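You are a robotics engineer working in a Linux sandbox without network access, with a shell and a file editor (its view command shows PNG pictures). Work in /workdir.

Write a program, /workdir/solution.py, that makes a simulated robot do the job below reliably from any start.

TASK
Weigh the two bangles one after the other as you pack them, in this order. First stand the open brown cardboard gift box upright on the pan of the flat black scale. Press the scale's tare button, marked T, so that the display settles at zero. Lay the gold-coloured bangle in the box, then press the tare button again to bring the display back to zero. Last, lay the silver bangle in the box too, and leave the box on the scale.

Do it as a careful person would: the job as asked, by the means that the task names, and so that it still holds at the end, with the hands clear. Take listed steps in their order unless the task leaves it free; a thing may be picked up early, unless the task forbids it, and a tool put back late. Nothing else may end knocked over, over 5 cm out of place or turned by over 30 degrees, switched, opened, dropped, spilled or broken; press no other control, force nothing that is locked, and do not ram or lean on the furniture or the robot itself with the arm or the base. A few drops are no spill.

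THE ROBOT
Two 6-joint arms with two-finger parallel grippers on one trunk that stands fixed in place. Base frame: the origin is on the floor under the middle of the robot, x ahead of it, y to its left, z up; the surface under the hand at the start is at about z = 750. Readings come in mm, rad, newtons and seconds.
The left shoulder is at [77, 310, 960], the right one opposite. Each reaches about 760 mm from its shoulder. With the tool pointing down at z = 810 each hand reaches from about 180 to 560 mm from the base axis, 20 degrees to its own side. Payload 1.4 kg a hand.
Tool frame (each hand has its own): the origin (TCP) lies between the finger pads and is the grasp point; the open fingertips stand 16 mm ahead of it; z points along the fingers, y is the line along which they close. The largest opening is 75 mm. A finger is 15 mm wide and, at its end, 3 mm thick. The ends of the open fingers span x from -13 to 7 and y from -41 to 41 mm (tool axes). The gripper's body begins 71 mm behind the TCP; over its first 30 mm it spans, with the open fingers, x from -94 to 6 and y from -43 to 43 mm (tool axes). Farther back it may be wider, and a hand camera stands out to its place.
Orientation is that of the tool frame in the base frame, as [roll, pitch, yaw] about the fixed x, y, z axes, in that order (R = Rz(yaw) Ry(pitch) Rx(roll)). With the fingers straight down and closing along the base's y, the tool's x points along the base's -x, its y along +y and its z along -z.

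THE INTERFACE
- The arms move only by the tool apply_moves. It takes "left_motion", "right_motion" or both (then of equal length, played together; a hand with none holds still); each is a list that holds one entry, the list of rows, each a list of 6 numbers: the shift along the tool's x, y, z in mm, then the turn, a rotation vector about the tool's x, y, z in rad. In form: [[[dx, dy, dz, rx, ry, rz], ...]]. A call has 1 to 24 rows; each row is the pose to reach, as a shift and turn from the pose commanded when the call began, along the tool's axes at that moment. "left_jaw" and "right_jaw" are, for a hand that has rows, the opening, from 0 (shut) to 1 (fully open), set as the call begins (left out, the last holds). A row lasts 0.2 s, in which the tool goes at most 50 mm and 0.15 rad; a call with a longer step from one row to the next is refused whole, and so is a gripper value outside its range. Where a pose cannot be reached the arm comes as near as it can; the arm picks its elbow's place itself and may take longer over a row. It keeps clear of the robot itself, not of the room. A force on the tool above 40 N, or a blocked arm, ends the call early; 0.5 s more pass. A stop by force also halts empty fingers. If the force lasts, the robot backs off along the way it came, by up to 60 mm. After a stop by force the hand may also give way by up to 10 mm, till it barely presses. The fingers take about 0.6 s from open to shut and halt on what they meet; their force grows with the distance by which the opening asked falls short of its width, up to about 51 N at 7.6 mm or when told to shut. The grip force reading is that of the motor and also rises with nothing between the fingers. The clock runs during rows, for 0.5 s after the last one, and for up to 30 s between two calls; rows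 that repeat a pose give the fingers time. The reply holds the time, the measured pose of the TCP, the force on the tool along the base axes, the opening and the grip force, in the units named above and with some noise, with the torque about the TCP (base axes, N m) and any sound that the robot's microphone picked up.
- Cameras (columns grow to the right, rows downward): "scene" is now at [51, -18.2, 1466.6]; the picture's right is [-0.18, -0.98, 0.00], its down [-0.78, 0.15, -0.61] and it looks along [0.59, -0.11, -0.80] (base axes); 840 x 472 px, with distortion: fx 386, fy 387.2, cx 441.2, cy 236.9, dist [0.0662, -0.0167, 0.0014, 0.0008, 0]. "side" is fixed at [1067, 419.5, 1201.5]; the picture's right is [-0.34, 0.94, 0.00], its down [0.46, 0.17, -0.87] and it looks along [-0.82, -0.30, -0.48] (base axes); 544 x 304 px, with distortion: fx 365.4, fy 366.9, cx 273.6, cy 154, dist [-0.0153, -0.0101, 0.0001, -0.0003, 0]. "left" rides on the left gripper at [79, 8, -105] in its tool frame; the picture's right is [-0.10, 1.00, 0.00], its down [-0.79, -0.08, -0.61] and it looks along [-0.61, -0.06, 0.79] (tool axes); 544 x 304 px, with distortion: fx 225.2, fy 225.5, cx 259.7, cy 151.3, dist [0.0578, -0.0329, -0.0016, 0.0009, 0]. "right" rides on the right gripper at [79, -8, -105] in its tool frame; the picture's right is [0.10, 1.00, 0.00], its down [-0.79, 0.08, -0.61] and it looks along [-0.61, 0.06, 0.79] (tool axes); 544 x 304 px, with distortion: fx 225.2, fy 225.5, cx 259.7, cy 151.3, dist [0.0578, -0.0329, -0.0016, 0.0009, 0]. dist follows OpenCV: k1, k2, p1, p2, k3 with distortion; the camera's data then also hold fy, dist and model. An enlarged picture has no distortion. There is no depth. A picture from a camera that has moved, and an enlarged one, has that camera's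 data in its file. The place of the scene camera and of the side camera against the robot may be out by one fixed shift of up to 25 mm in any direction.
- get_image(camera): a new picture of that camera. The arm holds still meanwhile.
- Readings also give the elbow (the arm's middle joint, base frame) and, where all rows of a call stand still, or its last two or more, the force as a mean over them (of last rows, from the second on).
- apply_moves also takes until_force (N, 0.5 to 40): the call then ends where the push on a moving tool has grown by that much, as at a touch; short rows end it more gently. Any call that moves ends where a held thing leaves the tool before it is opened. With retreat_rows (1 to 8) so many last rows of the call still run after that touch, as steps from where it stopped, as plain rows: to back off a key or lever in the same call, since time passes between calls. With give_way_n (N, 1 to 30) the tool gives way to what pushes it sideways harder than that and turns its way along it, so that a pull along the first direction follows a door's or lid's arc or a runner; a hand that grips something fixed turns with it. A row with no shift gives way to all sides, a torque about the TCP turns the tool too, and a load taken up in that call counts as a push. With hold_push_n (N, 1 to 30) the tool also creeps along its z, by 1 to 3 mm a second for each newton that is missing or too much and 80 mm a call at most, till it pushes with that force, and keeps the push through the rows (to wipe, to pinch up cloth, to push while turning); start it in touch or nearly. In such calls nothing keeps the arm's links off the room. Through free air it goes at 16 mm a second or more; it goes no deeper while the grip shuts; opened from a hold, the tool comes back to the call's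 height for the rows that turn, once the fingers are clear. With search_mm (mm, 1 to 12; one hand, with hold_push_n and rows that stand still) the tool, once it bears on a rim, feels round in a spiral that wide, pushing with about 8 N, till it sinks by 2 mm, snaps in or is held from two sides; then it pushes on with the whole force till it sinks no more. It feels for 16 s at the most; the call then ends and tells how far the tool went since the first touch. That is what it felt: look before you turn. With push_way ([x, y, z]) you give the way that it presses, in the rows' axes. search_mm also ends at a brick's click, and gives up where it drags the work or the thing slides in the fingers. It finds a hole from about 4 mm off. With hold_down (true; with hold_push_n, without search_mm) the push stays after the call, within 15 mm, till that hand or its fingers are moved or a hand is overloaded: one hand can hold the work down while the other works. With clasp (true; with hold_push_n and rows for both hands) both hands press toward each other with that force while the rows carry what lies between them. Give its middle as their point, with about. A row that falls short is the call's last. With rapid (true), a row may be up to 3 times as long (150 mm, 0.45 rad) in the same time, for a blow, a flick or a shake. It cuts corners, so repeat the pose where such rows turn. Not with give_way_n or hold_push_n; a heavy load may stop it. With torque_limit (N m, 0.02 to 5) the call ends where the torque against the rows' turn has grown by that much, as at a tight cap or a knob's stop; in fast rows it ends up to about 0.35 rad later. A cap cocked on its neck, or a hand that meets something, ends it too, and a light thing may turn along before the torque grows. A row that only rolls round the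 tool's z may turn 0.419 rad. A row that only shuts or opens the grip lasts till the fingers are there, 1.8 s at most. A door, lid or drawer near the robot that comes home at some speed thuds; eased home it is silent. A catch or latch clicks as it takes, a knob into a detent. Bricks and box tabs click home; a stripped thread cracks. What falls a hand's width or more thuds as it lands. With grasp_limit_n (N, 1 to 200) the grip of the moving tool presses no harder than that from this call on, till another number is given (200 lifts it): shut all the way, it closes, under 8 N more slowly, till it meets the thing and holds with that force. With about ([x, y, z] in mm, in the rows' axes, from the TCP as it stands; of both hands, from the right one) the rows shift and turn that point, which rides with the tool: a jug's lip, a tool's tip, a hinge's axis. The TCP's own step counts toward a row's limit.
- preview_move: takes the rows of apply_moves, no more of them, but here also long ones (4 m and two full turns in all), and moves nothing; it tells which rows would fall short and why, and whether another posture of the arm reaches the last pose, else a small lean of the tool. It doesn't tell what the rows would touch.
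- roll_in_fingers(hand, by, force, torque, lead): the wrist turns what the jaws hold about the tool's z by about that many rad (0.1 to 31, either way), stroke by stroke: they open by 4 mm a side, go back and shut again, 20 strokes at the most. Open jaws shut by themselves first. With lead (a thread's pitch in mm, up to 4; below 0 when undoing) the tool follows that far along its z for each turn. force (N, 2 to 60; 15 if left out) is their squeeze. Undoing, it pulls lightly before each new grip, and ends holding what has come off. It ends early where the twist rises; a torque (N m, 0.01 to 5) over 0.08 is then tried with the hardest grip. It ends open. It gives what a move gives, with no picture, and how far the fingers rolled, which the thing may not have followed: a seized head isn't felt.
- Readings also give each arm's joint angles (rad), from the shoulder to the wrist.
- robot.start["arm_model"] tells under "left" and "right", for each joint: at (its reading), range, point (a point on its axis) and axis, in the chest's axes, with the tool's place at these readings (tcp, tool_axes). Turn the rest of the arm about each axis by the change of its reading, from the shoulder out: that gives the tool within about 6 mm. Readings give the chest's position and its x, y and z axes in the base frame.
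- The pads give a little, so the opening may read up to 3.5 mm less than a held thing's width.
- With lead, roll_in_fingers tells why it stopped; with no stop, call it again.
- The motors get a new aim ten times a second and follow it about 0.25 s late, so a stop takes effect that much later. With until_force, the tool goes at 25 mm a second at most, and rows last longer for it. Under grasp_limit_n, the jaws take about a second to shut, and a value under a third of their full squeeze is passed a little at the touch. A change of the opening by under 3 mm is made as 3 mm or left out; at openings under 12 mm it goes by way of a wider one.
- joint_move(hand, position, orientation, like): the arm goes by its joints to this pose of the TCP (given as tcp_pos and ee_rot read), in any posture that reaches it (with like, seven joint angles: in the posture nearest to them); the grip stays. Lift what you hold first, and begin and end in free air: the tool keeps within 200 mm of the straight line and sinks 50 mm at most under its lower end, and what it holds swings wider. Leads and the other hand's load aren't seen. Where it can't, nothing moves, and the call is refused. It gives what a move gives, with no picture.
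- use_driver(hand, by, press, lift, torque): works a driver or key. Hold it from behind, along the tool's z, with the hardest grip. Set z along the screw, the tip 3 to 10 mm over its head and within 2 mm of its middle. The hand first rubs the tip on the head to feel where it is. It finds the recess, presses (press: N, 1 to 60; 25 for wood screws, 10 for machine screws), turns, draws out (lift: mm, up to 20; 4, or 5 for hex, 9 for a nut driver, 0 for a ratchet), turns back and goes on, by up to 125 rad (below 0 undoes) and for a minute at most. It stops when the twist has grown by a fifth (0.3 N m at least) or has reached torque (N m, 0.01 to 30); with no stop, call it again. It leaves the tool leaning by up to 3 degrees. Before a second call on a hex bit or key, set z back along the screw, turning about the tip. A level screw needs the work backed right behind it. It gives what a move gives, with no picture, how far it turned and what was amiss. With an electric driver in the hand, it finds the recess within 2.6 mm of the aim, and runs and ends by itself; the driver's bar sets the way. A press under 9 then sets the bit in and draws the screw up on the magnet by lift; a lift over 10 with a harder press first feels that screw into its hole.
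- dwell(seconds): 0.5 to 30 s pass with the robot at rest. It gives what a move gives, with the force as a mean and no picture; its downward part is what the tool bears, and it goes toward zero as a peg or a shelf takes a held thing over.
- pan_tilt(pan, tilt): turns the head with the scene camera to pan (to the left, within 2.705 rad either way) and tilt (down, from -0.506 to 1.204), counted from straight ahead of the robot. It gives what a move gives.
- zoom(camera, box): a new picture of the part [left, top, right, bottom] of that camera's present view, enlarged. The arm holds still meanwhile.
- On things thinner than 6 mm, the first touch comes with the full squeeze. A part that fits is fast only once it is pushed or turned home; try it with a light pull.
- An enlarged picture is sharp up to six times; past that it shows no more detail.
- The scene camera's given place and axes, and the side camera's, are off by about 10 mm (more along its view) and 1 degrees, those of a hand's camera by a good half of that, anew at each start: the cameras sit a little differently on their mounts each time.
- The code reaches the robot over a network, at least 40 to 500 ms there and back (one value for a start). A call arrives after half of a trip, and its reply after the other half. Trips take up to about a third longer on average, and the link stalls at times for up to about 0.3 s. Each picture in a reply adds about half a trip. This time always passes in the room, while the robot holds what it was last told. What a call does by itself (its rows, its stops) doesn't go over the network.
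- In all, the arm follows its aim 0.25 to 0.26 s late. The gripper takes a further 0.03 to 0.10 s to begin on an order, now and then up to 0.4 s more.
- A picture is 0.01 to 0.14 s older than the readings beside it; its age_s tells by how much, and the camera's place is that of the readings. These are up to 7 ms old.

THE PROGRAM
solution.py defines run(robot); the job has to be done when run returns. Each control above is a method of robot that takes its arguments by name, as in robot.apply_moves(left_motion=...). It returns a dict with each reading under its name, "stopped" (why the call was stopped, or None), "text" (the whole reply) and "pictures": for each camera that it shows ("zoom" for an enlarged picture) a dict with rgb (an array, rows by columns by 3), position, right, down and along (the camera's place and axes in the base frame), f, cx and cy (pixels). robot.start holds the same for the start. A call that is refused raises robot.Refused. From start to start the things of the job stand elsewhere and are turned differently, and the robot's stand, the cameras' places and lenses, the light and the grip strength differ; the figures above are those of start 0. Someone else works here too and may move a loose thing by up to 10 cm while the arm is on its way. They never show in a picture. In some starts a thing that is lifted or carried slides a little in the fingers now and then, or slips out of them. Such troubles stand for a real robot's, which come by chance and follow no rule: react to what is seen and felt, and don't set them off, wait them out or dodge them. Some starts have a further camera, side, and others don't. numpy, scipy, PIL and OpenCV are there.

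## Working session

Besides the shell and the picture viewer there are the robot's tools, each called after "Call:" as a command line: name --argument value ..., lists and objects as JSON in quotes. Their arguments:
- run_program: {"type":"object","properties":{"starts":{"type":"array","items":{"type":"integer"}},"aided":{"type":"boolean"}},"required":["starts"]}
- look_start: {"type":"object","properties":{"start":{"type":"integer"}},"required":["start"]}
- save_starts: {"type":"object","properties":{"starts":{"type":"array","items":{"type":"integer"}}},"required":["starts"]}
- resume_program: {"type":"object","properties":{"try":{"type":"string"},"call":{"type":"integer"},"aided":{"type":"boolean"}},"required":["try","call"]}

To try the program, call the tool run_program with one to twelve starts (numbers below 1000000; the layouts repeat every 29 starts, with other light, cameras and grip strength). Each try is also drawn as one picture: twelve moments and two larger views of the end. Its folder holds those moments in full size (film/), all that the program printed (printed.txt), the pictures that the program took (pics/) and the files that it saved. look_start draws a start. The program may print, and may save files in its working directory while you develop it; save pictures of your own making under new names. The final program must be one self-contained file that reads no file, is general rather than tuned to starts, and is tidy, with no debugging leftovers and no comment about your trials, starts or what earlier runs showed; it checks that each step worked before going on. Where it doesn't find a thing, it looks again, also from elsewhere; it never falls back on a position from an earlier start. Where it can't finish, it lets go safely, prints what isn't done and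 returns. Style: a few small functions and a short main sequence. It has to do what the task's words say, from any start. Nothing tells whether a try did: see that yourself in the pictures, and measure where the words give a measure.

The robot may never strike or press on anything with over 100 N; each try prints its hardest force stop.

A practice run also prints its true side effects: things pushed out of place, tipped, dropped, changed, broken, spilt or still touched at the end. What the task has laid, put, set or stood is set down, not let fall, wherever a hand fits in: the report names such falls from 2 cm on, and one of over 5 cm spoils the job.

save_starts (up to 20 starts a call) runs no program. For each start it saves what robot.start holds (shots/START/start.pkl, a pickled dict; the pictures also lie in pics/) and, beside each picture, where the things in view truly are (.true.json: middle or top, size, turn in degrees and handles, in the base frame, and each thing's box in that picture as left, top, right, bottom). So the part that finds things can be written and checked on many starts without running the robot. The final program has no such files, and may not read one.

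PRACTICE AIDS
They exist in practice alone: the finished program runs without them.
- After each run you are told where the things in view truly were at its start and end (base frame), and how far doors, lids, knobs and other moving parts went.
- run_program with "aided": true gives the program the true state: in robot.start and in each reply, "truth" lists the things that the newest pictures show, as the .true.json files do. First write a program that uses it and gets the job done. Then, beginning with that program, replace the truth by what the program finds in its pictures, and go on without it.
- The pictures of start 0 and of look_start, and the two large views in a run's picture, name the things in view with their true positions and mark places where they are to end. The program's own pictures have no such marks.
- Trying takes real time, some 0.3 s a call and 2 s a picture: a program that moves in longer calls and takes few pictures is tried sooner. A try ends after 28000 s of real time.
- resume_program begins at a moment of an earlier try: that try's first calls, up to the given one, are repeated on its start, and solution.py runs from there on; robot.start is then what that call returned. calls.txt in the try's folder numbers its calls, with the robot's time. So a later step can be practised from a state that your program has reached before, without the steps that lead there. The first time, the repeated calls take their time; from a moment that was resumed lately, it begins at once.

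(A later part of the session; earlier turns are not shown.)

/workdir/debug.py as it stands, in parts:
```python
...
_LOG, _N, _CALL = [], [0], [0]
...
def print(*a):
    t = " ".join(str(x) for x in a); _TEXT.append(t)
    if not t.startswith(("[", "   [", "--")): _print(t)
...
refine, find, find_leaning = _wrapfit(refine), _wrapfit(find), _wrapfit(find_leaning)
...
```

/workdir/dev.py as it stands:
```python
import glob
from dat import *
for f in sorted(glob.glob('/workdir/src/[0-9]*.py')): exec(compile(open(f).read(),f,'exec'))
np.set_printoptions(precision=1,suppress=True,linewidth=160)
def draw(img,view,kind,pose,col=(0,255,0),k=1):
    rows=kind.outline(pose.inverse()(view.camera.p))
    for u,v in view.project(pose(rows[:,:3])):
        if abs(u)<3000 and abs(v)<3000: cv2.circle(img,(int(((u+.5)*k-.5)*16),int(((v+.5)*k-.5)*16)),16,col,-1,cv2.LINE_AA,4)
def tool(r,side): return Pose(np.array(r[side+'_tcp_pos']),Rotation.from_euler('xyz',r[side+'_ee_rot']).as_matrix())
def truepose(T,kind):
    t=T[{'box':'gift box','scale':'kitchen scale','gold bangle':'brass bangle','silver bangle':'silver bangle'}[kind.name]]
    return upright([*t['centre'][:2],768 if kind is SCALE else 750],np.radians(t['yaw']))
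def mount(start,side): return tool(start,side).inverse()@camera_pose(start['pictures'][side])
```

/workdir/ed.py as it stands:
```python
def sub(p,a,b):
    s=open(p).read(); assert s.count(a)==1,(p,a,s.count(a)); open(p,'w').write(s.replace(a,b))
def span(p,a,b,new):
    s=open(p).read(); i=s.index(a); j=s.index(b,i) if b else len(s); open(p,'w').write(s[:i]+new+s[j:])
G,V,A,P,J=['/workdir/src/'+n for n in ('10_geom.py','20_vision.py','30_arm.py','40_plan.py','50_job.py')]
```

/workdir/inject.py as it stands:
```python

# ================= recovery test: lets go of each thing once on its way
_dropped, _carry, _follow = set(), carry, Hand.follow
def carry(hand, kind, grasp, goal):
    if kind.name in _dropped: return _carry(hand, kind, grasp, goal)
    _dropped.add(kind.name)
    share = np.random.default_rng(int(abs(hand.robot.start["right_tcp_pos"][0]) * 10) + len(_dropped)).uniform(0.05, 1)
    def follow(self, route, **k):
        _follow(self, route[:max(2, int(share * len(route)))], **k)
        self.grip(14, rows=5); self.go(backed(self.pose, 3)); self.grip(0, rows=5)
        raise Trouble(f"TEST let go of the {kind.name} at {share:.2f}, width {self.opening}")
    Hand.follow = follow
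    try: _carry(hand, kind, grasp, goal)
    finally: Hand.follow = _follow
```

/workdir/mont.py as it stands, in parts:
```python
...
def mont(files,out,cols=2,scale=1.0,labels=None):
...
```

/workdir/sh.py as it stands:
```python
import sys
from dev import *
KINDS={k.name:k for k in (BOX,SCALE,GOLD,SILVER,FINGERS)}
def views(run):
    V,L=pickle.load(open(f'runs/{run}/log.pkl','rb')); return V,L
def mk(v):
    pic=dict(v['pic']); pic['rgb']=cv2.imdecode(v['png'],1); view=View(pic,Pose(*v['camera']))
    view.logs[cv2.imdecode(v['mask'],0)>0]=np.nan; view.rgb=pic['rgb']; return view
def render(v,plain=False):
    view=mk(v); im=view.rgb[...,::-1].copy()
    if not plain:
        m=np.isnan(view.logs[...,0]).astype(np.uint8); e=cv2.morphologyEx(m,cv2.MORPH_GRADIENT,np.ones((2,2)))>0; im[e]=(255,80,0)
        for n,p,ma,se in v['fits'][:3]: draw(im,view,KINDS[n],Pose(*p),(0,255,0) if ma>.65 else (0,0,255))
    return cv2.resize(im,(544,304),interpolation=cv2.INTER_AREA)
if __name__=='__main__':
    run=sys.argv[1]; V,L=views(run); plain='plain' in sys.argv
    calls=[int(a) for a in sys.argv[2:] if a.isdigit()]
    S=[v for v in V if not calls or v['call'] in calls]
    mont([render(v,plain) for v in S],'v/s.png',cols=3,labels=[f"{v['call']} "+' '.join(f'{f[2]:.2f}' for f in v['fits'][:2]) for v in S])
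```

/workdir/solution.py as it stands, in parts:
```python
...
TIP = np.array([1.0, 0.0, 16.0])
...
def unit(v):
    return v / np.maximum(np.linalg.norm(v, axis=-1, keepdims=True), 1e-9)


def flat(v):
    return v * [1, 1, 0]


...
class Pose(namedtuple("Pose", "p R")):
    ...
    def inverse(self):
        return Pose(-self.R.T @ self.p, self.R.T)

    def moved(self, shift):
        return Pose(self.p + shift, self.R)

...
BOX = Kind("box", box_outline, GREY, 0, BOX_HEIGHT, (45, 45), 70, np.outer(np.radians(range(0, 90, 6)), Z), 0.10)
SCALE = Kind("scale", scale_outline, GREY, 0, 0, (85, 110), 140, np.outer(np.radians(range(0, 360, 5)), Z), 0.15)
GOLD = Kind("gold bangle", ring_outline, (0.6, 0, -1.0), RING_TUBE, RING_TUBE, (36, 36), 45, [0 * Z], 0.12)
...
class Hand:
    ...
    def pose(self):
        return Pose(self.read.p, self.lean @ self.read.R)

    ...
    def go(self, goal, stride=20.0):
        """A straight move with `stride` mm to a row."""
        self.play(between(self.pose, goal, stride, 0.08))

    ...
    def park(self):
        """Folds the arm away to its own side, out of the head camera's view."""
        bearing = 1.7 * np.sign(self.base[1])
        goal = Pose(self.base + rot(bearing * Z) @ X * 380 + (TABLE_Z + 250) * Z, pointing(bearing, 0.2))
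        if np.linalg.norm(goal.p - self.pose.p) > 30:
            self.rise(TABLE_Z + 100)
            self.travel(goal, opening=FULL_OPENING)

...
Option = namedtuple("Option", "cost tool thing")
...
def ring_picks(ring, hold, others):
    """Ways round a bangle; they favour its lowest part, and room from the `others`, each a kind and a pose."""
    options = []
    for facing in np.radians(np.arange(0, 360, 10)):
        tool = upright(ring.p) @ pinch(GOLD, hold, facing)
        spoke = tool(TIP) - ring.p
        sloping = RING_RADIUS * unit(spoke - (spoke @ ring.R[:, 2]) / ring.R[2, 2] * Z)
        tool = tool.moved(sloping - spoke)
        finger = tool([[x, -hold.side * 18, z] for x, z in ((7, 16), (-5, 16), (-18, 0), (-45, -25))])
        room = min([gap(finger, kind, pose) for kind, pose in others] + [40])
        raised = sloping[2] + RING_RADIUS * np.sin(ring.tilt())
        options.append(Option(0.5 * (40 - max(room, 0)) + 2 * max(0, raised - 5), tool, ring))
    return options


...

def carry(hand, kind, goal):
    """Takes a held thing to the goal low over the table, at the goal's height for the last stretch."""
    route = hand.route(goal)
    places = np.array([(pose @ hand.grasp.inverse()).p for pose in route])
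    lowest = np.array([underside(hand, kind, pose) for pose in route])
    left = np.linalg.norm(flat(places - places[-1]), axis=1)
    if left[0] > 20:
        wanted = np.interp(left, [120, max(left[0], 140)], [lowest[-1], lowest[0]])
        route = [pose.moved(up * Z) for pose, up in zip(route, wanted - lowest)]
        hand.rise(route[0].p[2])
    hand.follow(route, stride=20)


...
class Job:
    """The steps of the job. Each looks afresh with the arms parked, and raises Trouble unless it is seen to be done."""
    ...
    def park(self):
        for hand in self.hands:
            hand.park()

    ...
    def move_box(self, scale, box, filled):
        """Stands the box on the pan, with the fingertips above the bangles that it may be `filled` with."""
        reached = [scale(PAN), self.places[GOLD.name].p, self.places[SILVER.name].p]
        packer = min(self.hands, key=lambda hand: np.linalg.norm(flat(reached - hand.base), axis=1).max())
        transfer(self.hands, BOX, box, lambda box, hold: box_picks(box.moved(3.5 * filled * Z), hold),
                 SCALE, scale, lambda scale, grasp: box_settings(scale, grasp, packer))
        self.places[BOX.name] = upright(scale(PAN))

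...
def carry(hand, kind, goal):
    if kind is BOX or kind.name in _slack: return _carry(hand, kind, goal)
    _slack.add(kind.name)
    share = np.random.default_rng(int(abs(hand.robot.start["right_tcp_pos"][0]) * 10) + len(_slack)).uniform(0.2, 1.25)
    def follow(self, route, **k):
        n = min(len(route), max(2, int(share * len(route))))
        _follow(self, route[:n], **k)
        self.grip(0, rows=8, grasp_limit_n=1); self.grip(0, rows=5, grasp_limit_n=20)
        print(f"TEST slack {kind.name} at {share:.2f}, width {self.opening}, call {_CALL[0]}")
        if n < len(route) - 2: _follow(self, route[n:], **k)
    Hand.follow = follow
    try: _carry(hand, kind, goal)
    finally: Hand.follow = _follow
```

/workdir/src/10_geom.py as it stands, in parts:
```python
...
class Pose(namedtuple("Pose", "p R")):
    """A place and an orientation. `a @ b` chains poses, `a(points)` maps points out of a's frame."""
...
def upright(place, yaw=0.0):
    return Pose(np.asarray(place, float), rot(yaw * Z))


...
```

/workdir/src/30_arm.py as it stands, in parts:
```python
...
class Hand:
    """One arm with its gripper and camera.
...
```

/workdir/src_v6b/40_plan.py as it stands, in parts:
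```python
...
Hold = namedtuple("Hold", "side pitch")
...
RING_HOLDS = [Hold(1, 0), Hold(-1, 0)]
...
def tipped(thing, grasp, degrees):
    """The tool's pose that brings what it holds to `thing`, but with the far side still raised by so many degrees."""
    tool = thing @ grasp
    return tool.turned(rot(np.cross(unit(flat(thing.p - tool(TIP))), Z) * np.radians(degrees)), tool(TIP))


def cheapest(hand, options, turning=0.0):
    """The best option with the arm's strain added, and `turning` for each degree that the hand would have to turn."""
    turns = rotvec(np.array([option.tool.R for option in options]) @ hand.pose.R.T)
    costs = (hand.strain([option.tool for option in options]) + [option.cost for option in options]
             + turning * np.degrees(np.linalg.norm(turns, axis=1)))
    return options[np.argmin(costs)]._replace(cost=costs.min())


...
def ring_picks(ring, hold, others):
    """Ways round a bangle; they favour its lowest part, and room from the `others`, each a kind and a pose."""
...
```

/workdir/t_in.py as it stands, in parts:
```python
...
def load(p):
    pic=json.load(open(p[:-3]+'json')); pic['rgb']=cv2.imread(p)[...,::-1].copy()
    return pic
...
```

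```bash
cd /workdir && awk '/TEST slack silver/{f=1} f' runs/041_start141/debug.txt | head -60 | cut -c1-190; python3 - <<'E'
from sh import *
ims=[];lab=[]
for r,a,b in (('041_start141',153,162),('041_start118',147,158),('041_start245',160,172)):
    V,L=views(r)
    for v in V:
        if a<=v['call']<=b:
            ims.append(render(v,True)); lab.append(f"{r[9:]} {v['call']} {max(f[2] for f in v['fits']):.2f}")
mont(ims,'v/s.png',cols=3,labels=lab)
E
```

```text
TEST slack silver bangle at 0.47, width 4.2, call 157
[158] l n9 to[490.8  75.  825.3] err[-0.7 -1.7 -0.2] ang[-0.2  0.4  0.1] w4.3   
   [159] held shift [0. 0. 0.] turn [0. 0. 0.] OLD
   [160] find box m0.45 s0.61 p[550.   45.2 768.8] d[43.7 -0.5  1.3] yaw38 tilt2.3 cpu1.7
-- put_back silver bangle
[161] l n16 to[ 351.7 -144.6  825.1] err[ 1.4  1.8 -3.5] ang[0.7 0.2 0.1] w4.3   
-- lower silver bangle
[162] l n6 to[ 356.1 -151.3  777.2] err[-0.5  0.   1.1] ang[ 0.4  0.4 -0.2] w4.3   
[163] l n1 to[ 356.1 -151.3  772.2] err[ 1.6 -0.3  1.7] ang[ 0.1 -0.1  0.2] w4.2   
[164] l n1 to[ 356.1 -151.3  767.2] err[ 0.2 -1.3  6.3] ang[-0.2 -0.1 -0.1] w4.2   
[165] l n2 to[ 356.1 -151.3  762.2] err[2.4 0.4 7.2] ang[-0.2  0.1  0.1] w4.1   
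[166] l n2 to[ 356.1 -151.3  757.2] err[ 0.4 -1.1 12.1] ang[-0.1  0.1 -0.1] w4.1   
[167] l n5 to[ 356.5 -152.4  769.3] err[-0.4  0.7  0.6] ang[ 0.4  0.2 -0. ] w13.0   
[168] l n6 to[ 356.3 -151.7  814.9] err[-2.7  7.5  0.5] ang[0.3 0.  0.1] w13.1   
[169] l n2 to[ 353.8 -144.4  850.4] err[-2.3  4.7  9.6] ang[-0.7 -0.6  0.1] w13.1   
Setback: the box is no longer seen where it was
[171] l n43 to[  10.9  676.8 1000. ] err[ 1.6 -1.3  3.5] ang[-0.1 -0.2 -0.3] w74.6   
   [172] find scale m0.91 s1.36 p[484.7  67.8 768.1] d[-0.   0.   0.1] yaw-135 tilt0.0 cpu1.1
   [173] find box m0.95 s1.09 p[535.6 109.1 769.7] d[42.  54.1 -0.7] yaw40 tilt0.2 cpu1.8
-- transfer box
[175] l n33 to[451.2  60.7 872.2] err[0.1 0.3 0.3] ang[ 0.   0.  -0.1] w74.6   
   [176] find scale m0.90 s1.37 p[497.6  55.  767.3] d[ 12.6 -12.9  -0.7] yaw-140 tilt0.9 cpu1.2
-- straddle box
[177] l n8 to[501.8 138.  881.2] err[-0.5 -0.9  0.4] ang[-0.1  0.  -0.1] w33.0   
   [178] find box m0.80 s1.13 p[548.4 101.2 767.7] d[12.8 -7.9 -2.1] yaw35 tilt0.9 cpu1.7
[179] l n4 to[520.2 133.7 834.6] err[1.3 0.2 0.6] ang[ 0.1 -0.1  0. ] w23.8   
   [180] find box m0.79 s1.09 p[547.5  99.4 768. ] d[-0.8  0.  -0.2] yaw34 tilt0.5 cpu1.7
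[181] l n5 to[521.9 136.2 799.2] err[-0.5 -0.1 -0.2] ang[ 0.2  0.  -0.1] w23.8   
[182] l n6 to[521.4 136.1 799. ] err[-2.1  0.5 -5.3] ang[-0.1  0.6  0. ] w0.7  {'grasp_limit_n': 20} 
[183] l n3 to[519.3 136.6 827. ] err[-0.2  0.8 -0.1] ang[ 0.2  0.3 -0. ] w0.7   
-- put box
   [184] refine box m0.86 s0.83 p[546.4 103.3 800.5] d[ 3.7  2.8 -1.2] yaw34 tilt1.0 cpu0.1
   [184] held shift [-2.8  0.2  1.3] turn [-0.1  0.3 -0.4] 
[185] l n8 to[492.4  84.3 806.6] err[-1.1  1.4 -1.7] ang[0.3 0.3 0.2] w0.7   
   [186] refine box m0.90 s0.82 p[506.1  44.2 778.5] d[ 1.9  0.4 -0.1] yaw15 tilt1.0 cpu0.1
   [186] held shift [ 0.1 -0.1  0.4] turn [-1.1 -0.3 -0.4] 
   [187] find scale m1.00 s0.88 p[497.   60.5 768.3] d[-2.1  5.9  0.4] yaw-141 tilt0.5 cpu0.0
[188] l n1 to[490.1  89.1 808.3] err[ 0.6  0.2 -2.2] ang[ 0.5  0.1 -0.1] w0.7   
   [189] refine box m0.90 s0.82 p[505.7  48.6 778.9] d[2.  0.6 0.4] yaw15 tilt0.4 cpu0.1
   [189] held shift [-0.  0.  0.] turn [-0.1  0.  -0.1] 
   [190] find scale m1.00 s0.85 p[497.   60.6 768.4] d[0.3 0.3 0. ] yaw-140 tilt0.1 cpu0.0
-- lower box
[191] l n1 to[490.3  89.3 803.4] err[0.3 0.5 1.8] ang[0.  0.2 0.1] w0.7   
[192] l n1 to[490.3  89.3 798.4] err[-0.   0.3  2.3] ang[ 0.3 -0.  -0.1] w0.7   
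[193] l n1 to[490.3  89.3 793.4] err[-0.8  1.6  2.1] ang[0.1 0.4 0.1] w0.7   
[194] l n1 to[490.3  89.3 788.4] err[-1.5 -0.   6.5] ang[ 0.1  0.3 -0. ] w0.7   
[195] l n2 to[490.3  89.3 783.4] err[-1.2  1.  10.1] ang[-0.1  0.4 -0. ] w0.7   
[196] l n5 to[489.1  90.3 793.5] err[-0.3  0.   0.5] ang[-0.   0.1 -0.1] w23.8   
[197] l n6 to[485.6  88.4 838.8] err[ 0.4 -0.4  2.3] ang[ 0.1 -0.1 -0.2] w23.8   
[198] l n2 to[483.5  86.5 876. ] err[ 0.4 -1.   7.4] ang[ 0.  -0.6 -0.2] w23.8   
[200] l n33 to[  10.9  676.8 1000. ] err[ 1.8 -2.3  3.2] ang[-0.2 -0.2  0.2] w74.6   
   [201] find scale m1.00 s1.36 p[485.2  67.9 767.6] d[ 0.3 -0.  -0.4] yaw-135 tilt0.1 cpu0.0
   [202] find box m0.98 s1.19 p[491.3  55.1 770.2] d[-6.4 -0.1  2.2] yaw21 tilt0.2 cpu0.7
   [203] find_leaning silver bangle m0.42 s1.00 p[506.6  56.4 783.9] d[15.4  1.3 12.1] yaw-8 tilt31.5 cpu1.5
   [] inside Head silver bangle False m0.42 [14.8 -4.2 13.6] tilt 31.4 call 203
   [204] find_leaning gold bangle m0.80 s1.00 p[490.6  53.  777. ] d[-0.7 -2.1  5.2] yaw-0 tilt0.5 cpu1.2
   [] inside Head gold bangle True m0.80 [-1.4 -1.7  6.7] tilt 0.7 call 204
   [205] find silver bangle m1.00 s1.00 p[ 371.3 -161.6  752.2] d[-0.8  1.   0.4] yaw-0 tilt0.5 cpu0.0
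-- transfer silver bangle
[207] r n38 to[461.5  35.3 867.5] err[-2.5  2.3 -3.1] ang[ 0.   0.7 -0. ] w75.0   
```

View /workdir/v/s.png

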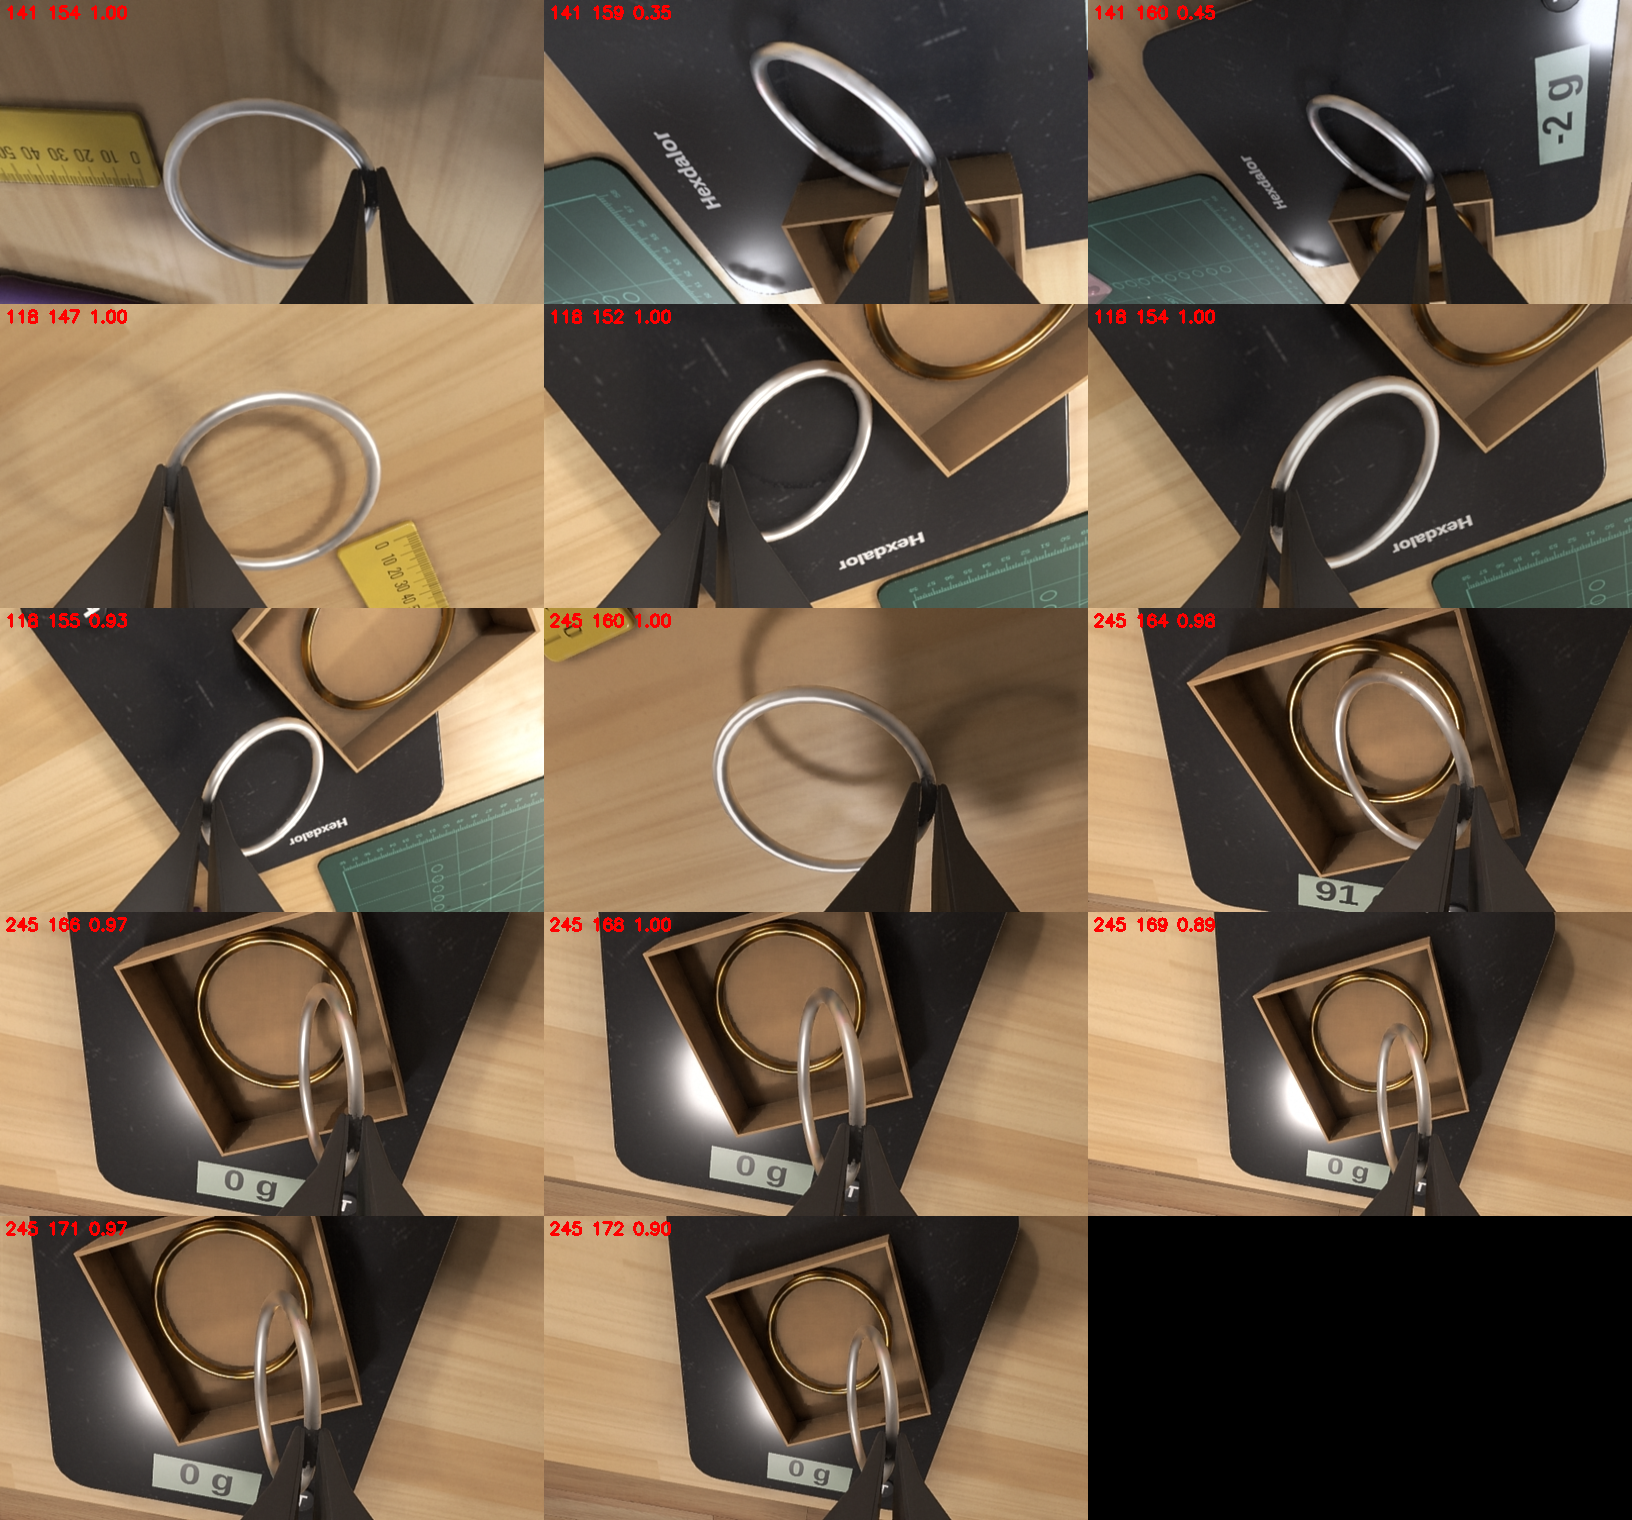

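```bash
cd /workdir && cat > inject4.py <<'E'

# ================= recovery test: gold left on the rim till the silver step; the filled box set beside the pan's middle
_state = {"gold": 0, "box": 0}
_rng = None
_lower, _lies, _pack, _mb = lower, lies_in, Job.pack, Job.move_bangle
def lower(hand, kind, grasp, goal):
    if kind is GOLD and not _state["gold"]:
        _state["gold"] = 1
        out = unit(flat((goal @ grasp.inverse()).p - goal(TIP)))
        hand.go(hand.pose.moved(26 * out)); hand.go(goal.moved(26 * out + 4 * Z), stride=8)
        print("TEST gold on the rim, call", _CALL[0]); return 0
    return _lower(hand, kind, grasp, goal)
def lies_in(head, kind, box):
    return _lies(head, kind, box) or (kind is GOLD and _state["gold"] == 1)
def pack(self, *bangles):
    if len(bangles) == 2: _state["gold"] = 2
    _pack(self, *bangles)
    if len(bangles) == 2 and not _state["box"]:
        global PAN
        _state["box"], keep = 1, PAN
        a = np.random.default_rng(int(abs(self.robot.start["right_tcp_pos"][0]) * 10)).uniform(0, 2 * np.pi)
        scale, box = self.find(SCALE), self.find(BOX)
        PAN = PAN + 40 * np.array([np.cos(a), np.sin(a), 0])
        try: self.move_box(scale, box, 2)
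        finally: PAN = keep
        self.park(); print("TEST full box moved, call", _CALL[0])
        _pack(self, *bangles)
Job.pack = pack
E
cat src/[0-9]*.py debug.py inject4.py > solution.py; python3 -m py_compile solution.py
```

```text
(no output)
```

Call:
run_program --starts '[245,120,148,167,226,136]'

```text
start 245: the program ran to its end; ended at 480 s after 231 calls; force stops 0; side effects: none; picture: runs/042_start245/film.png
truly, at the start (base frame, mm): gift box middle [617.0, 226.0, 764.0], turned 54.0 degrees; kitchen scale pan top [515.0, -20.0, 768.0], turned -135.0 degrees; kitchen scale tare button middle [402.0, 15.0, 769.0], slid to -0.0 (shut 0.0, open 2.0); brass bangle middle [298.0, -105.0, 752.0], turned -60.0 degrees; gift box top [617.0, 226.0, 751.0], turned 54.0 degrees; silver bangle middle [351.0, -267.0, 752.0], turned 105.0 degrees; kitchen scale middle [502.0, -7.0, 759.0], turned -135.0 degrees; pliers middle [559.0, -259.0, 758.0], turned -65.0 degrees; teaspoon middle [453.0, -382.0, 757.0], turned -50.0 degrees; ruler middle [544.0, -375.0, 751.0], turned -43.0 degrees
truly, at the end (base frame, mm): gift box middle [508.0, -19.0, 782.0], turned -13.0 degrees; kitchen scale pan top [515.0, -20.0, 768.0], turned -135.0 degrees; kitchen scale tare button middle [402.0, 15.0, 769.0], slid to -0.0 (shut 0.0, open 2.0); brass bangle middle [514.0, -28.0, 772.0], turned 50.0 degrees; gift box top [508.0, -19.0, 769.0], turned -13.0 degrees; silver bangle middle [510.0, -16.0, 776.0], turned 141.0 degrees
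truly, parts that move: kitchen scale tare button slides from 0 (shut) to 2 (open) mm: -0 at the start, -0 to 1.6 on the way, -0 at the end; bead organiser lid turns from 0 (shut) to 110 (open) degrees: -0 at the start, -0 to -0 on the way, -0 at the end; top right bead cabinet drawer slides from 0 (shut) to 125 (open) mm: 0 at the start, 0 to 0 on the way, 0 at the end; top third bead cabinet drawer slides from 0 (shut) to 125 (open) mm: 0 at the start, 0 to 0 on the way, 0 at the end; middle third bead cabinet drawer slides from 0 (shut) to 125 (open) mm: 0 at the start, 0 to 0 on the way, 0 at the end; bottom third bead cabinet drawer slides from 0 (shut) to 125 (open) mm: 0 at the start, 0 to 0 on the way, 0 at the end; top second bead cabinet drawer slides from 0 (shut) to 125 (open) mm: 0 at the start, 0 to 0 on the way, 0 at the end; middle second bead cabinet drawer slides from 0 (shut) to 125 (open) mm: 0 at the start, 0 to 0 on the way, 0 at the end
ZERO? None 63
TEST gold on the rim, call 99
ZERO? None 124
TEST full box moved, call 200
Done: both bangles are weighed and lie in the box on the scale.

start 120: the program ran to its end; ended at 354 s after 231 calls; force stops 0; side effects: none; picture: runs/042_start120/film.png
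truly, at the start (base frame, mm): gift box middle [707.0, 148.0, 764.0], turned -166.0 degrees; kitchen scale pan top [550.0, 16.0, 768.0], turned -135.0 degrees; kitchen scale tare button middle [438.0, 50.0, 769.0], slid to -0.0 (shut 0.0, open 2.0); brass bangle middle [355.0, -45.0, 752.0], turned -111.0 degrees; gift box top [707.0, 148.0, 751.0], turned -166.0 degrees; silver bangle middle [362.0, -212.0, 752.0], turned -22.0 degrees; pliers middle [595.0, -223.0, 758.0], turned -65.0 degrees; kitchen scale middle [537.0, 28.0, 759.0], turned -135.0 degrees; teaspoon middle [488.0, -346.0, 757.0], turned -50.0 degrees; ruler middle [580.0, -339.0, 751.0], turned -43.0 degrees
truly, at the end (base frame, mm): gift box middle [546.0, 18.0, 782.0], turned -166.0 degrees; kitchen scale pan top [550.0, 16.0, 768.0], turned -135.0 degrees; kitchen scale tare button middle [438.0, 50.0, 769.0], slid to -0.0 (shut 0.0, open 2.0); brass bangle middle [556.0, 13.0, 772.0], turned -118.0 degrees; gift box top [546.0, 18.0, 769.0], turned -166.0 degrees; silver bangle middle [545.0, 18.0, 776.0], turned -21.0 degrees
truly, parts that move: kitchen scale tare button slides from 0 (shut) to 2 (open) mm: -0 at the start, -0 to 1.6 on the way, -0 at the end; bead organiser lid turns from 0 (shut) to 110 (open) degrees: -0 at the start, -0 to -0 on the way, -0 at the end; middle left bead cabinet drawer slides from 0 (shut) to 125 (open) mm: 0 at the start, 0 to 0 on the way, 0 at the end; top third bead cabinet drawer slides from 0 (shut) to 125 (open) mm: 0 at the start, 0 to 0 on the way, 0 at the end; middle third bead cabinet drawer slides from 0 (shut) to 125 (open) mm: 0 at the start, 0 to 0 on the way, 0 at the end
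ZERO? None 56
TEST gold on the rim, call 90
ZERO? None 115
TEST full box moved, call 197
Done: both bangles are weighed and lie in the box on the scale.

start 148: the program ran to its end; ended at 396 s after 251 calls; force stops 0; side effects: none; picture: runs/042_start148/film.png
truly, at the start (base frame, mm): gift box middle [696.0, 113.0, 764.0], turned -175.0 degrees; kitchen scale pan top [550.0, -55.0, 768.0], turned -135.0 degrees; kitchen scale tare button middle [438.0, -20.0, 769.0], slid to -0.0 (shut 0.0, open 2.0); brass bangle middle [337.0, -274.0, 752.0], turned 79.0 degrees; gift box top [696.0, 113.0, 751.0], turned -175.0 degrees; silver bangle middle [438.0, -212.0, 752.0], turned 122.0 degrees; kitchen scale middle [537.0, -42.0, 759.0], turned -135.0 degrees; pliers middle [595.0, -294.0, 758.0], turned -65.0 degrees; teaspoon middle [488.0, -417.0, 757.0], turned -50.0 degrees
truly, at the end (base frame, mm): gift box middle [545.0, -57.0, 782.0], turned 166.0 degrees; kitchen scale pan top [550.0, -55.0, 768.0], turned -135.0 degrees; kitchen scale tare button middle [438.0, -20.0, 769.0], slid to -0.0 (shut 0.0, open 2.0); brass bangle middle [546.0, -54.0, 772.0], turned 71.0 degrees; gift box top [545.0, -57.0, 769.0], turned 166.0 degrees; silver bangle middle [553.0, -57.0, 777.0], turned 116.0 degrees
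truly, parts that move: kitchen scale tare button slides from 0 (shut) to 2 (open) mm: -0 at the start, -0 to 1.1 on the way, -0 at the end; bead organiser lid turns from 0 (shut) to 110 (open) degrees: -0 at the start, -0 to -0 on the way, -0 at the end
TEST gold on the rim, call 91
inside Head gold bangle False m0.74 [  6.9 -30.1  -2.4] tilt 32.7 call 100
inside Head gold bangle False m0.74 [  6.9 -30.4  -2.7] tilt 32.9 call 103
inside Head gold bangle False m0.77 [  6.9 -30.2  -2.5] tilt 32.3 call 126
SWUNG gold bangle [23.7  6.3 -2.1] call 142
TEST full box moved, call 222
Done: both bangles are weighed and lie in the box on the scale.

start 167: the program ran to its end; ended at 423 s after 237 calls; force stops 0; side effects: none; picture: runs/042_start167/film.png
truly, at the start (base frame, mm): gift box middle [421.0, 697.0, 764.0], turned 66.0 degrees; kitchen scale pan top [428.0, 350.0, 768.0], turned -90.0 degrees; kitchen scale tare button middle [324.0, 295.0, 769.0], slid to -0.0 (shut 0.0, open 2.0); brass bangle middle [369.0, 73.0, 752.0], turned -138.0 degrees; gift box top [421.0, 697.0, 751.0], turned 66.0 degrees; silver bangle middle [408.0, 199.0, 752.0], turned 77.0 degrees; kitchen scale middle [410.0, 350.0, 759.0], turned -90.0 degrees; pliers middle [628.0, 212.0, 758.0], turned -20.0 degrees; teaspoon middle [640.0, 50.0, 757.0], turned -5.0 degrees
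truly, at the end (base frame, mm): gift box middle [426.0, 350.0, 782.0], turned 65.0 degrees; kitchen scale pan top [428.0, 350.0, 768.0], turned -90.0 degrees; kitchen scale tare button middle [324.0, 295.0, 769.0], slid to -0.0 (shut 0.0, open 2.0); brass bangle middle [421.0, 348.0, 772.0], turned -129.0 degrees; gift box top [426.0, 350.0, 769.0], turned 65.0 degrees; silver bangle middle [421.0, 348.0, 777.0], turned 76.0 degrees
truly, parts that move: kitchen scale tare button slides from 0 (shut) to 2 (open) mm: -0 at the start, -0 to 1.3 on the way, -0 at the end; bead organiser lid turns from 0 (shut) to 110 (open) degrees: -0 at the start, -0 to -0 on the way, -0 at the end
ZERO? None 63
TEST gold on the rim, call 93
inside Head gold bangle False m0.75 [-6.6 22.9 15. ] tilt 28.3 call 101
inside Head gold bangle False m0.69 [ 1.9 19.3  2.5] tilt 27.5 call 104
ZERO? None 115
inside Head gold bangle False m0.70 [-7.7 23.3 16.5] tilt 28.4 call 125
SWUNG gold bangle [29.3  8.1 -0.6] call 140
TEST full box moved, call 211
Done: both bangles are weighed and lie in the box on the scale.

start 226: the program ran to its end; ended at 324 s after 187 calls; force stops 0; side effects: none; picture: runs/042_start226/film.png
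truly, at the start (base frame, mm): gift box middle [776.0, 183.0, 764.0], turned -162.0 degrees; kitchen scale pan top [585.0, -20.0, 768.0], turned -135.0 degrees; kitchen scale tare button middle [473.0, 15.0, 769.0], slid to -0.0 (shut 0.0, open 2.0); brass bangle middle [357.0, -88.0, 752.0], turned -96.0 degrees; gift box top [776.0, 183.0, 751.0], turned -162.0 degrees; silver bangle middle [441.0, -237.0, 752.0], turned -64.0 degrees; kitchen scale middle [573.0, -7.0, 759.0], turned -135.0 degrees; pliers middle [630.0, -259.0, 758.0], turned -65.0 degrees; teaspoon middle [523.0, -382.0, 757.0], turned -50.0 degrees
truly, at the end (base frame, mm): gift box middle [579.0, -22.0, 782.0], turned 168.0 degrees; kitchen scale pan top [585.0, -20.0, 768.0], turned -135.0 degrees; kitchen scale tare button middle [473.0, 15.0, 769.0], slid to -0.0 (shut 0.0, open 2.0); brass bangle middle [588.0, -7.0, 786.0], turned -75.0 degrees; gift box top [579.0, -22.0, 769.0], turned 168.0 degrees; silver bangle middle [441.0, -237.0, 752.0], turned -64.0 degrees
truly, parts that move: kitchen scale tare button slides from 0 (shut) to 2 (open) mm: -0 at the start, -0 to 1.8 on the way, -0 at the end; bead organiser lid turns from 0 (shut) to 110 (open) degrees: -0 at the start, -0 to -0 on the way, -0 at the end; top right bead cabinet drawer slides from 0 (shut) to 125 (open) mm: 0 at the start, 0 to 0 on the way, 0 at the end; middle right bead cabinet drawer slides from 0 (shut) to 125 (open) mm: 0 at the start, 0 to 0 on the way, 0 at the end; middle third bead cabinet drawer slides from 0 (shut) to 125 (open) mm: 0 at the start, 0 to 0 on the way, 0 at the end; middle second bead cabinet drawer slides from 0 (shut) to 125 (open) mm: 0 at the start, 0 to 0 on the way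, 0 at the end
ZERO? None 58
TEST gold on the rim, call 89
inside Head gold bangle False m0.77 [ 5.  16.1 16. ] tilt 24.8 call 134
inside Head gold bangle False m0.71 [ 6.1 16.3 14.8] tilt 24.7 call 137
ZERO? None 149
inside Head gold bangle False m0.74 [16.3 -6.3 14.4] tilt 24.8 call 160
Setback: the gold bangle is out of reach
inside Head gold bangle False m0.74 [16.1 -5.1 15.9] tilt 24.4 call 166
Setback: the gold bangle is out of reach
inside Head gold bangle False m0.75 [16.4 -6.3 14.3] tilt 24.1 call 171
Setback: the gold bangle is out of reach
inside Head gold bangle False m0.76 [16.2 -4.8 16. ] tilt 23.8 call 176
Setback: the gold bangle is out of reach
inside Head gold bangle False m0.70 [16.3 -7.2 13.3] tilt 25.0 call 181
Setback: the gold bangle is out of reach
inside Head gold bangle False m0.73 [16.3 -6.3 14.4] tilt 24.9 call 186
Setback: the gold bangle is out of reach
Not done: lay the silver bangle in the box

start 136: the program ran to its end; ended at 374 s after 254 calls; force stops 0; side effects: none; picture: runs/042_start136/film.png
truly, at the start (base frame, mm): gift box middle [266.0, 611.0, 764.0], turned 15.0 degrees; kitchen scale pan top [328.0, 350.0, 768.0], turned -90.0 degrees; kitchen scale tare button middle [224.0, 295.0, 769.0], slid to -0.0 (shut 0.0, open 2.0); brass bangle middle [217.0, 63.0, 752.0], turned 159.0 degrees; gift box top [266.0, 611.0, 751.0], turned 15.0 degrees; silver bangle middle [328.0, 74.0, 752.0], turned 105.0 degrees; teaspoon middle [540.0, 50.0, 757.0], turned -5.0 degrees; kitchen scale middle [310.0, 350.0, 759.0], turned -90.0 degrees; pliers middle [528.0, 212.0, 758.0], turned -20.0 degrees; ruler middle [600.0, 120.0, 751.0], turned 2.0 degrees
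truly, at the end (base frame, mm): gift box middle [325.0, 351.0, 782.0], turned 14.0 degrees; kitchen scale pan top [328.0, 350.0, 768.0], turned -90.0 degrees; kitchen scale tare button middle [224.0, 295.0, 769.0], slid to -0.0 (shut 0.0, open 2.0); brass bangle middle [323.0, 347.0, 772.0], turned 168.0 degrees; gift box top [325.0, 351.0, 769.0], turned 14.0 degrees; silver bangle middle [320.0, 351.0, 777.0], turned 76.0 degrees
truly, parts that move: kitchen scale tare button slides from 0 (shut) to 2 (open) mm: -0 at the start, -0 to 2 on the way, -0 at the end; bead organiser lid turns from 0 (shut) to 110 (open) degrees: -0 at the start, -0 to -0 on the way, -0 at the end; 4 mm gold ring lid turns from 0 (shut) to 105 (open) degrees: -0 at the start, -0 to -0 on the way, -0 at the end; 4 mm silver ring lid turns from 0 (shut) to 105 (open) degrees: -0 at the start, -0 to -0 on the way, -0 at the end; 5 mm gold ring lid turns from 0 (shut) to 105 (open) degrees: -0 at the start, -0 to -0 on the way, -0 at the end; 6 mm gold ring lid turns from 0 (shut) to 105 (open) degrees: -0 at the start, -0 to -0 on the way, -0 at the end
ZERO? None 53
TEST gold on the rim, call 84
inside Head gold bangle False m0.61 [-27.2  -6.4  28.2] tilt 29.5 call 93
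inside Head gold bangle False m0.94 [-14.2  10.    3.7] tilt 25.8 call 96
ZERO? None 108
inside Head gold bangle False m0.97 [-12.6  11.5   0.1] tilt 25.7 call 118
SWUNG gold bangle [25.1 -3.   0.2] call 147
TEST full box moved, call 228
Done: both bangles are weighed and lie in the box on the scale.
```

```bash
cd /workdir && ls shots | tr '\n' ' '; grep -n "gold" runs/042_start226/debug.txt | tail -8 | cut -c1-170; python3 sh.py 042_start226 159 160 161 162 163 plain; grep -n "held shift\|Setback\|-- \(transfer\|straddle\)" runs/042_start136/debug.txt | cut -c1-120
```

```text
0 1 10 11 12 13 14 15 16 17 18 19 2 20 21 22 226 229 23 24 245 25 258 26 27 28 29 3 30 31 32 33 34 35 36 37 38 39 4 5 6 7 8 9 211:   [182] find gold bangle m0.76 s1.00 p[577.5  10.5 788.1] d[ 2.7 -0.4 -3.2] yaw-7 tilt25.2 cpu1.4
212:-- transfer gold bangle
213:Setback: the gold bangle is out of reach
218:   [186] find_leaning gold bangle m0.73 s1.00 p[579.9  10.4 785.2] d[ 9.5 14.7 12.8] yaw-8 tilt24.9 cpu1.3
219:inside Head gold bangle False m0.73 [16.3 -6.3 14.4] tilt 24.9 call 186
220:   [187] find gold bangle m0.75 s1.00 p[577.8  10.3 787.7] d[ 0.3 -0.2 -0.3] yaw-7 tilt25.8 cpu1.3
221:-- transfer gold bangle
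222:Setback: the gold bangle is out of reach
15:-- transfer box
18:-- straddle box
28:   [26] held shift [-0.7 -0.  -3.2] turn [-0.1  0.2  0.1] 
31:   [28] held shift [ 0.2  0.  -0. ] turn [ 0.2 -0.2  0.1] 
69:-- transfer gold bangle
72:-- straddle gold bangle
87:   [79] held shift [-1.1  0.9 -0.2] turn [-0.1  0.   1.8] 
90:   [81] held shift [0.2 0.1 0.2] turn [ 0.9 -0.1 -0.3] 
135:-- transfer gold bangle
138:-- straddle gold bangle
165:   [147] held shift [ -0.2  -2.7 -13.8] turn [25.1 -3.   0.2] 
170:   [150] held shift [-1.2  0.6  1.5] turn [-0.9  1.2 -2.7] 
174:   [153] held shift [0.  0.2 0.4] turn [ 1.2 -0.9  0.3] 
196:-- transfer silver bangle
199:-- straddle silver bangle
213:   [184] held shift [ 1.  -0.6  1.8] turn [-1.5 -0.9  1.6] 
216:   [186] held shift [ 0.2 -0.2  0.1] turn [-0.8  0.8  0.4] 
220:   [189] held shift [-0.3  0.2  0.7] turn [-0.9  0.1 -0.4] 
239:-- transfer box
242:-- straddle box
252:   [214] held shift [-1.3 -0.1  5. ] turn [-0.1  0.1  0.3] 
255:   [216] held shift [ 0.1  0.1 -0.1] turn [ 0.1 -0.   0. ] 
259:   [219] held shift [-0.1  0.1  0.1] turn [-0.1  0.  -0.1] 
273:-- transfer box
276:-- straddle box
286:   [240] held shift [ 0.7 -0.2  5.1] turn [-0.1  0.   0.1] 
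289:   [242] held shift [-0.1  0.2  0.1] turn [0.2 0.1 0.2] 
```

View /workdir/v/s.png

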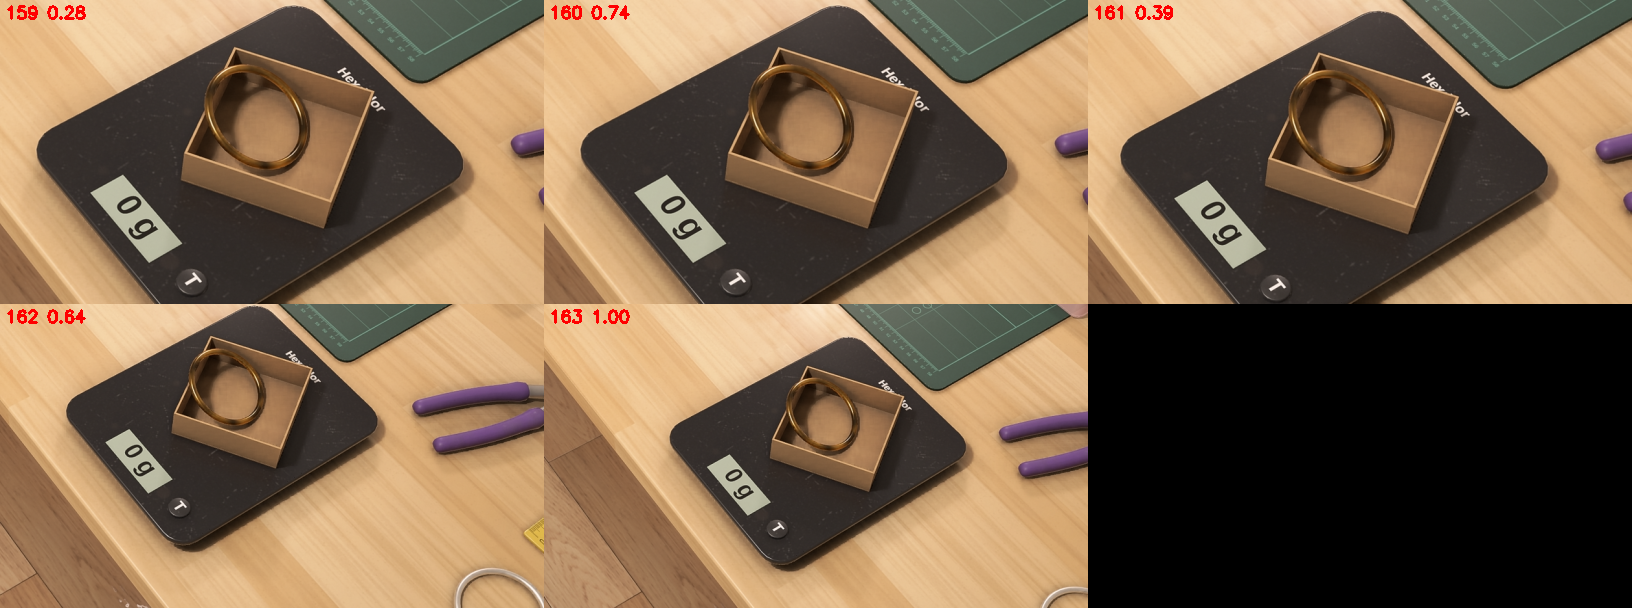

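```bash
cd /workdir && cat > t_reach.py <<'E'
from sh import *
st=pickle.load(open('shots/226/start.pkl','rb'))
class R: start=st
V,L=views('042_start226')
ring=Pose(*[v for v in V if v['call']==187][0]['fits'][-1][1])
print(ring.p)
for side in ('left','right'):
    h=Hand(R(),side)
    for name,r in (('propped',ring),('flat in the middle',upright([585,-20,768.]))):
      for deg in (0,5,10,15,20):
        best=[]
        for hold in RING_HOLDS:
            o=ring_picks(r,hold,[])
            o=[x._replace(tool=tipped(r,r.inverse()@x.tool,deg)) for x in o]
            c=cheapest(h,o); best.append((round(float(c.cost),1), round(float(c.tool(TIP)[2]))))
        print(side,name,'tipped',deg,best)
      for deg in (10,20):
        print(side,name,'pitch',deg,[(round(float(c.cost),1), round(float(c.tool(TIP)[2]))) for s in (1,-1) for c in [cheapest(h,ring_picks(r,Hold(s,np.radians(deg)),[]))]])
E
python3 t_reach.py
```

```text
[577.8  10.3 787.7]
left propped tipped 0 [(inf, 774), (inf, 802)]
left propped tipped 5 [(inf, 774), (60.8, 787)]
left propped tipped 10 [(37.0, 795), (21.1, 787)]
left propped tipped 15 [(23.6, 790), (21.3, 787)]
left propped tipped 20 [(18.0, 787), (21.4, 787)]
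left propped pitch 10 [(inf, 774), (inf, 802)]
left propped pitch 20 [(inf, 774), (inf, 802)]
left flat in the middle tipped 0 [(inf, 768), (inf, 768)]
left flat in the middle tipped 5 [(inf, 768), (inf, 768)]
left flat in the middle tipped 10 [(31.9, 768), (31.6, 768)]
left flat in the middle tipped 15 [(0.8, 768), (0.0, 768)]
left flat in the middle tipped 20 [(0.0, 768), (0.0, 768)]
left flat in the middle pitch 10 [(inf, 768), (inf, 768)]
left flat in the middle pitch 20 [(inf, 768), (inf, 768)]
right propped tipped 0 [(inf, 774), (inf, 802)]
right propped tipped 5 [(inf, 774), (inf, 802)]
right propped tipped 10 [(16.9, 780), (9.7, 775)]
right propped tipped 15 [(0.0, 778), (0.0, 776)]
right propped tipped 20 [(0.0, 778), (0.0, 778)]
right propped pitch 10 [(inf, 774), (inf, 802)]
right propped pitch 20 [(inf, 774), (inf, 802)]
right flat in the middle tipped 0 [(inf, 768), (inf, 768)]
right flat in the middle tipped 5 [(39.4, 768), (36.4, 768)]
right flat in the middle tipped 10 [(1.8, 768), (1.0, 768)]
right flat in the middle tipped 15 [(0.0, 768), (0.0, 768)]
right flat in the middle tipped 20 [(0.0, 768), (0.0, 768)]
right flat in the middle pitch 10 [(inf, 768), (inf, 768)]
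right flat in the middle pitch 20 [(inf, 768), (inf, 768)]
```

```bash
cd /workdir && python3 - <<'E'
from ed import *
sub(P,'''    """Ways round a bangle; they favour its lowest part, and room from the `others`, each a kind and a pose."""''','''    """Ways round a bangle; they favour upright fingers, its lowest part, and room from the `others` (kind, pose)."""''')
sub(P,'''        options.append(Option(0.5 * (40 - max(room, 0)) + 2 * max(0, raised - 5), tool, ring))
''','''        cost = 0.5 * (40 - max(room, 0)) + 2 * max(0, raised - 5)
        options += [Option(cost + 3 * degrees, tipped(ring, ring.inverse() @ tool, degrees), ring)
                    for degrees in (0, 10)]
''')
sub('inject.py','def carry(hand, kind, grasp, goal):','def carry(hand, kind, goal):')
s=open('inject.py').read().replace('_carry(hand, kind, grasp, goal)','_carry(hand, kind, goal)'); open('inject.py','w').write(s)
import glob,json,numpy as np
out=[]
for k in range(29):
    for f in glob.glob(f'shots/{k}/pics/000_scene.true.json'):
        T=json.load(open(f)); T=T if isinstance(T,list) else T.get('things',T)
        for t in T:
            if 'scale' in t['name'] and 'top' in t:
                p=np.array(t['top'][:2]); out.append((round(min(np.linalg.norm(p-[77,s]) for s in (310,-310))),k,p.tolist())); break
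print(sorted(out,reverse=True)[:10])
E
cat src/*.py | awk 'length>120'; cat src/[0-9]*.py debug.py inject4.py > solution.py; python3 -m py_compile solution.py
```

```text
[(585, 23, [585.0, -20.0]), (585, 5, [585.0, -20.0]), (557, 28, [550.0, 16.0]), (557, 19, [550.0, 16.0]), (557, 18, [550.0, 16.0]), (557, 17, [550.0, 16.0]), (557, 15, [550.0, 16.0]), (557, 4, [550.0, 16.0]), (557, 2, [550.0, 16.0]), (537, 24, [550.0, -55.0])]
```

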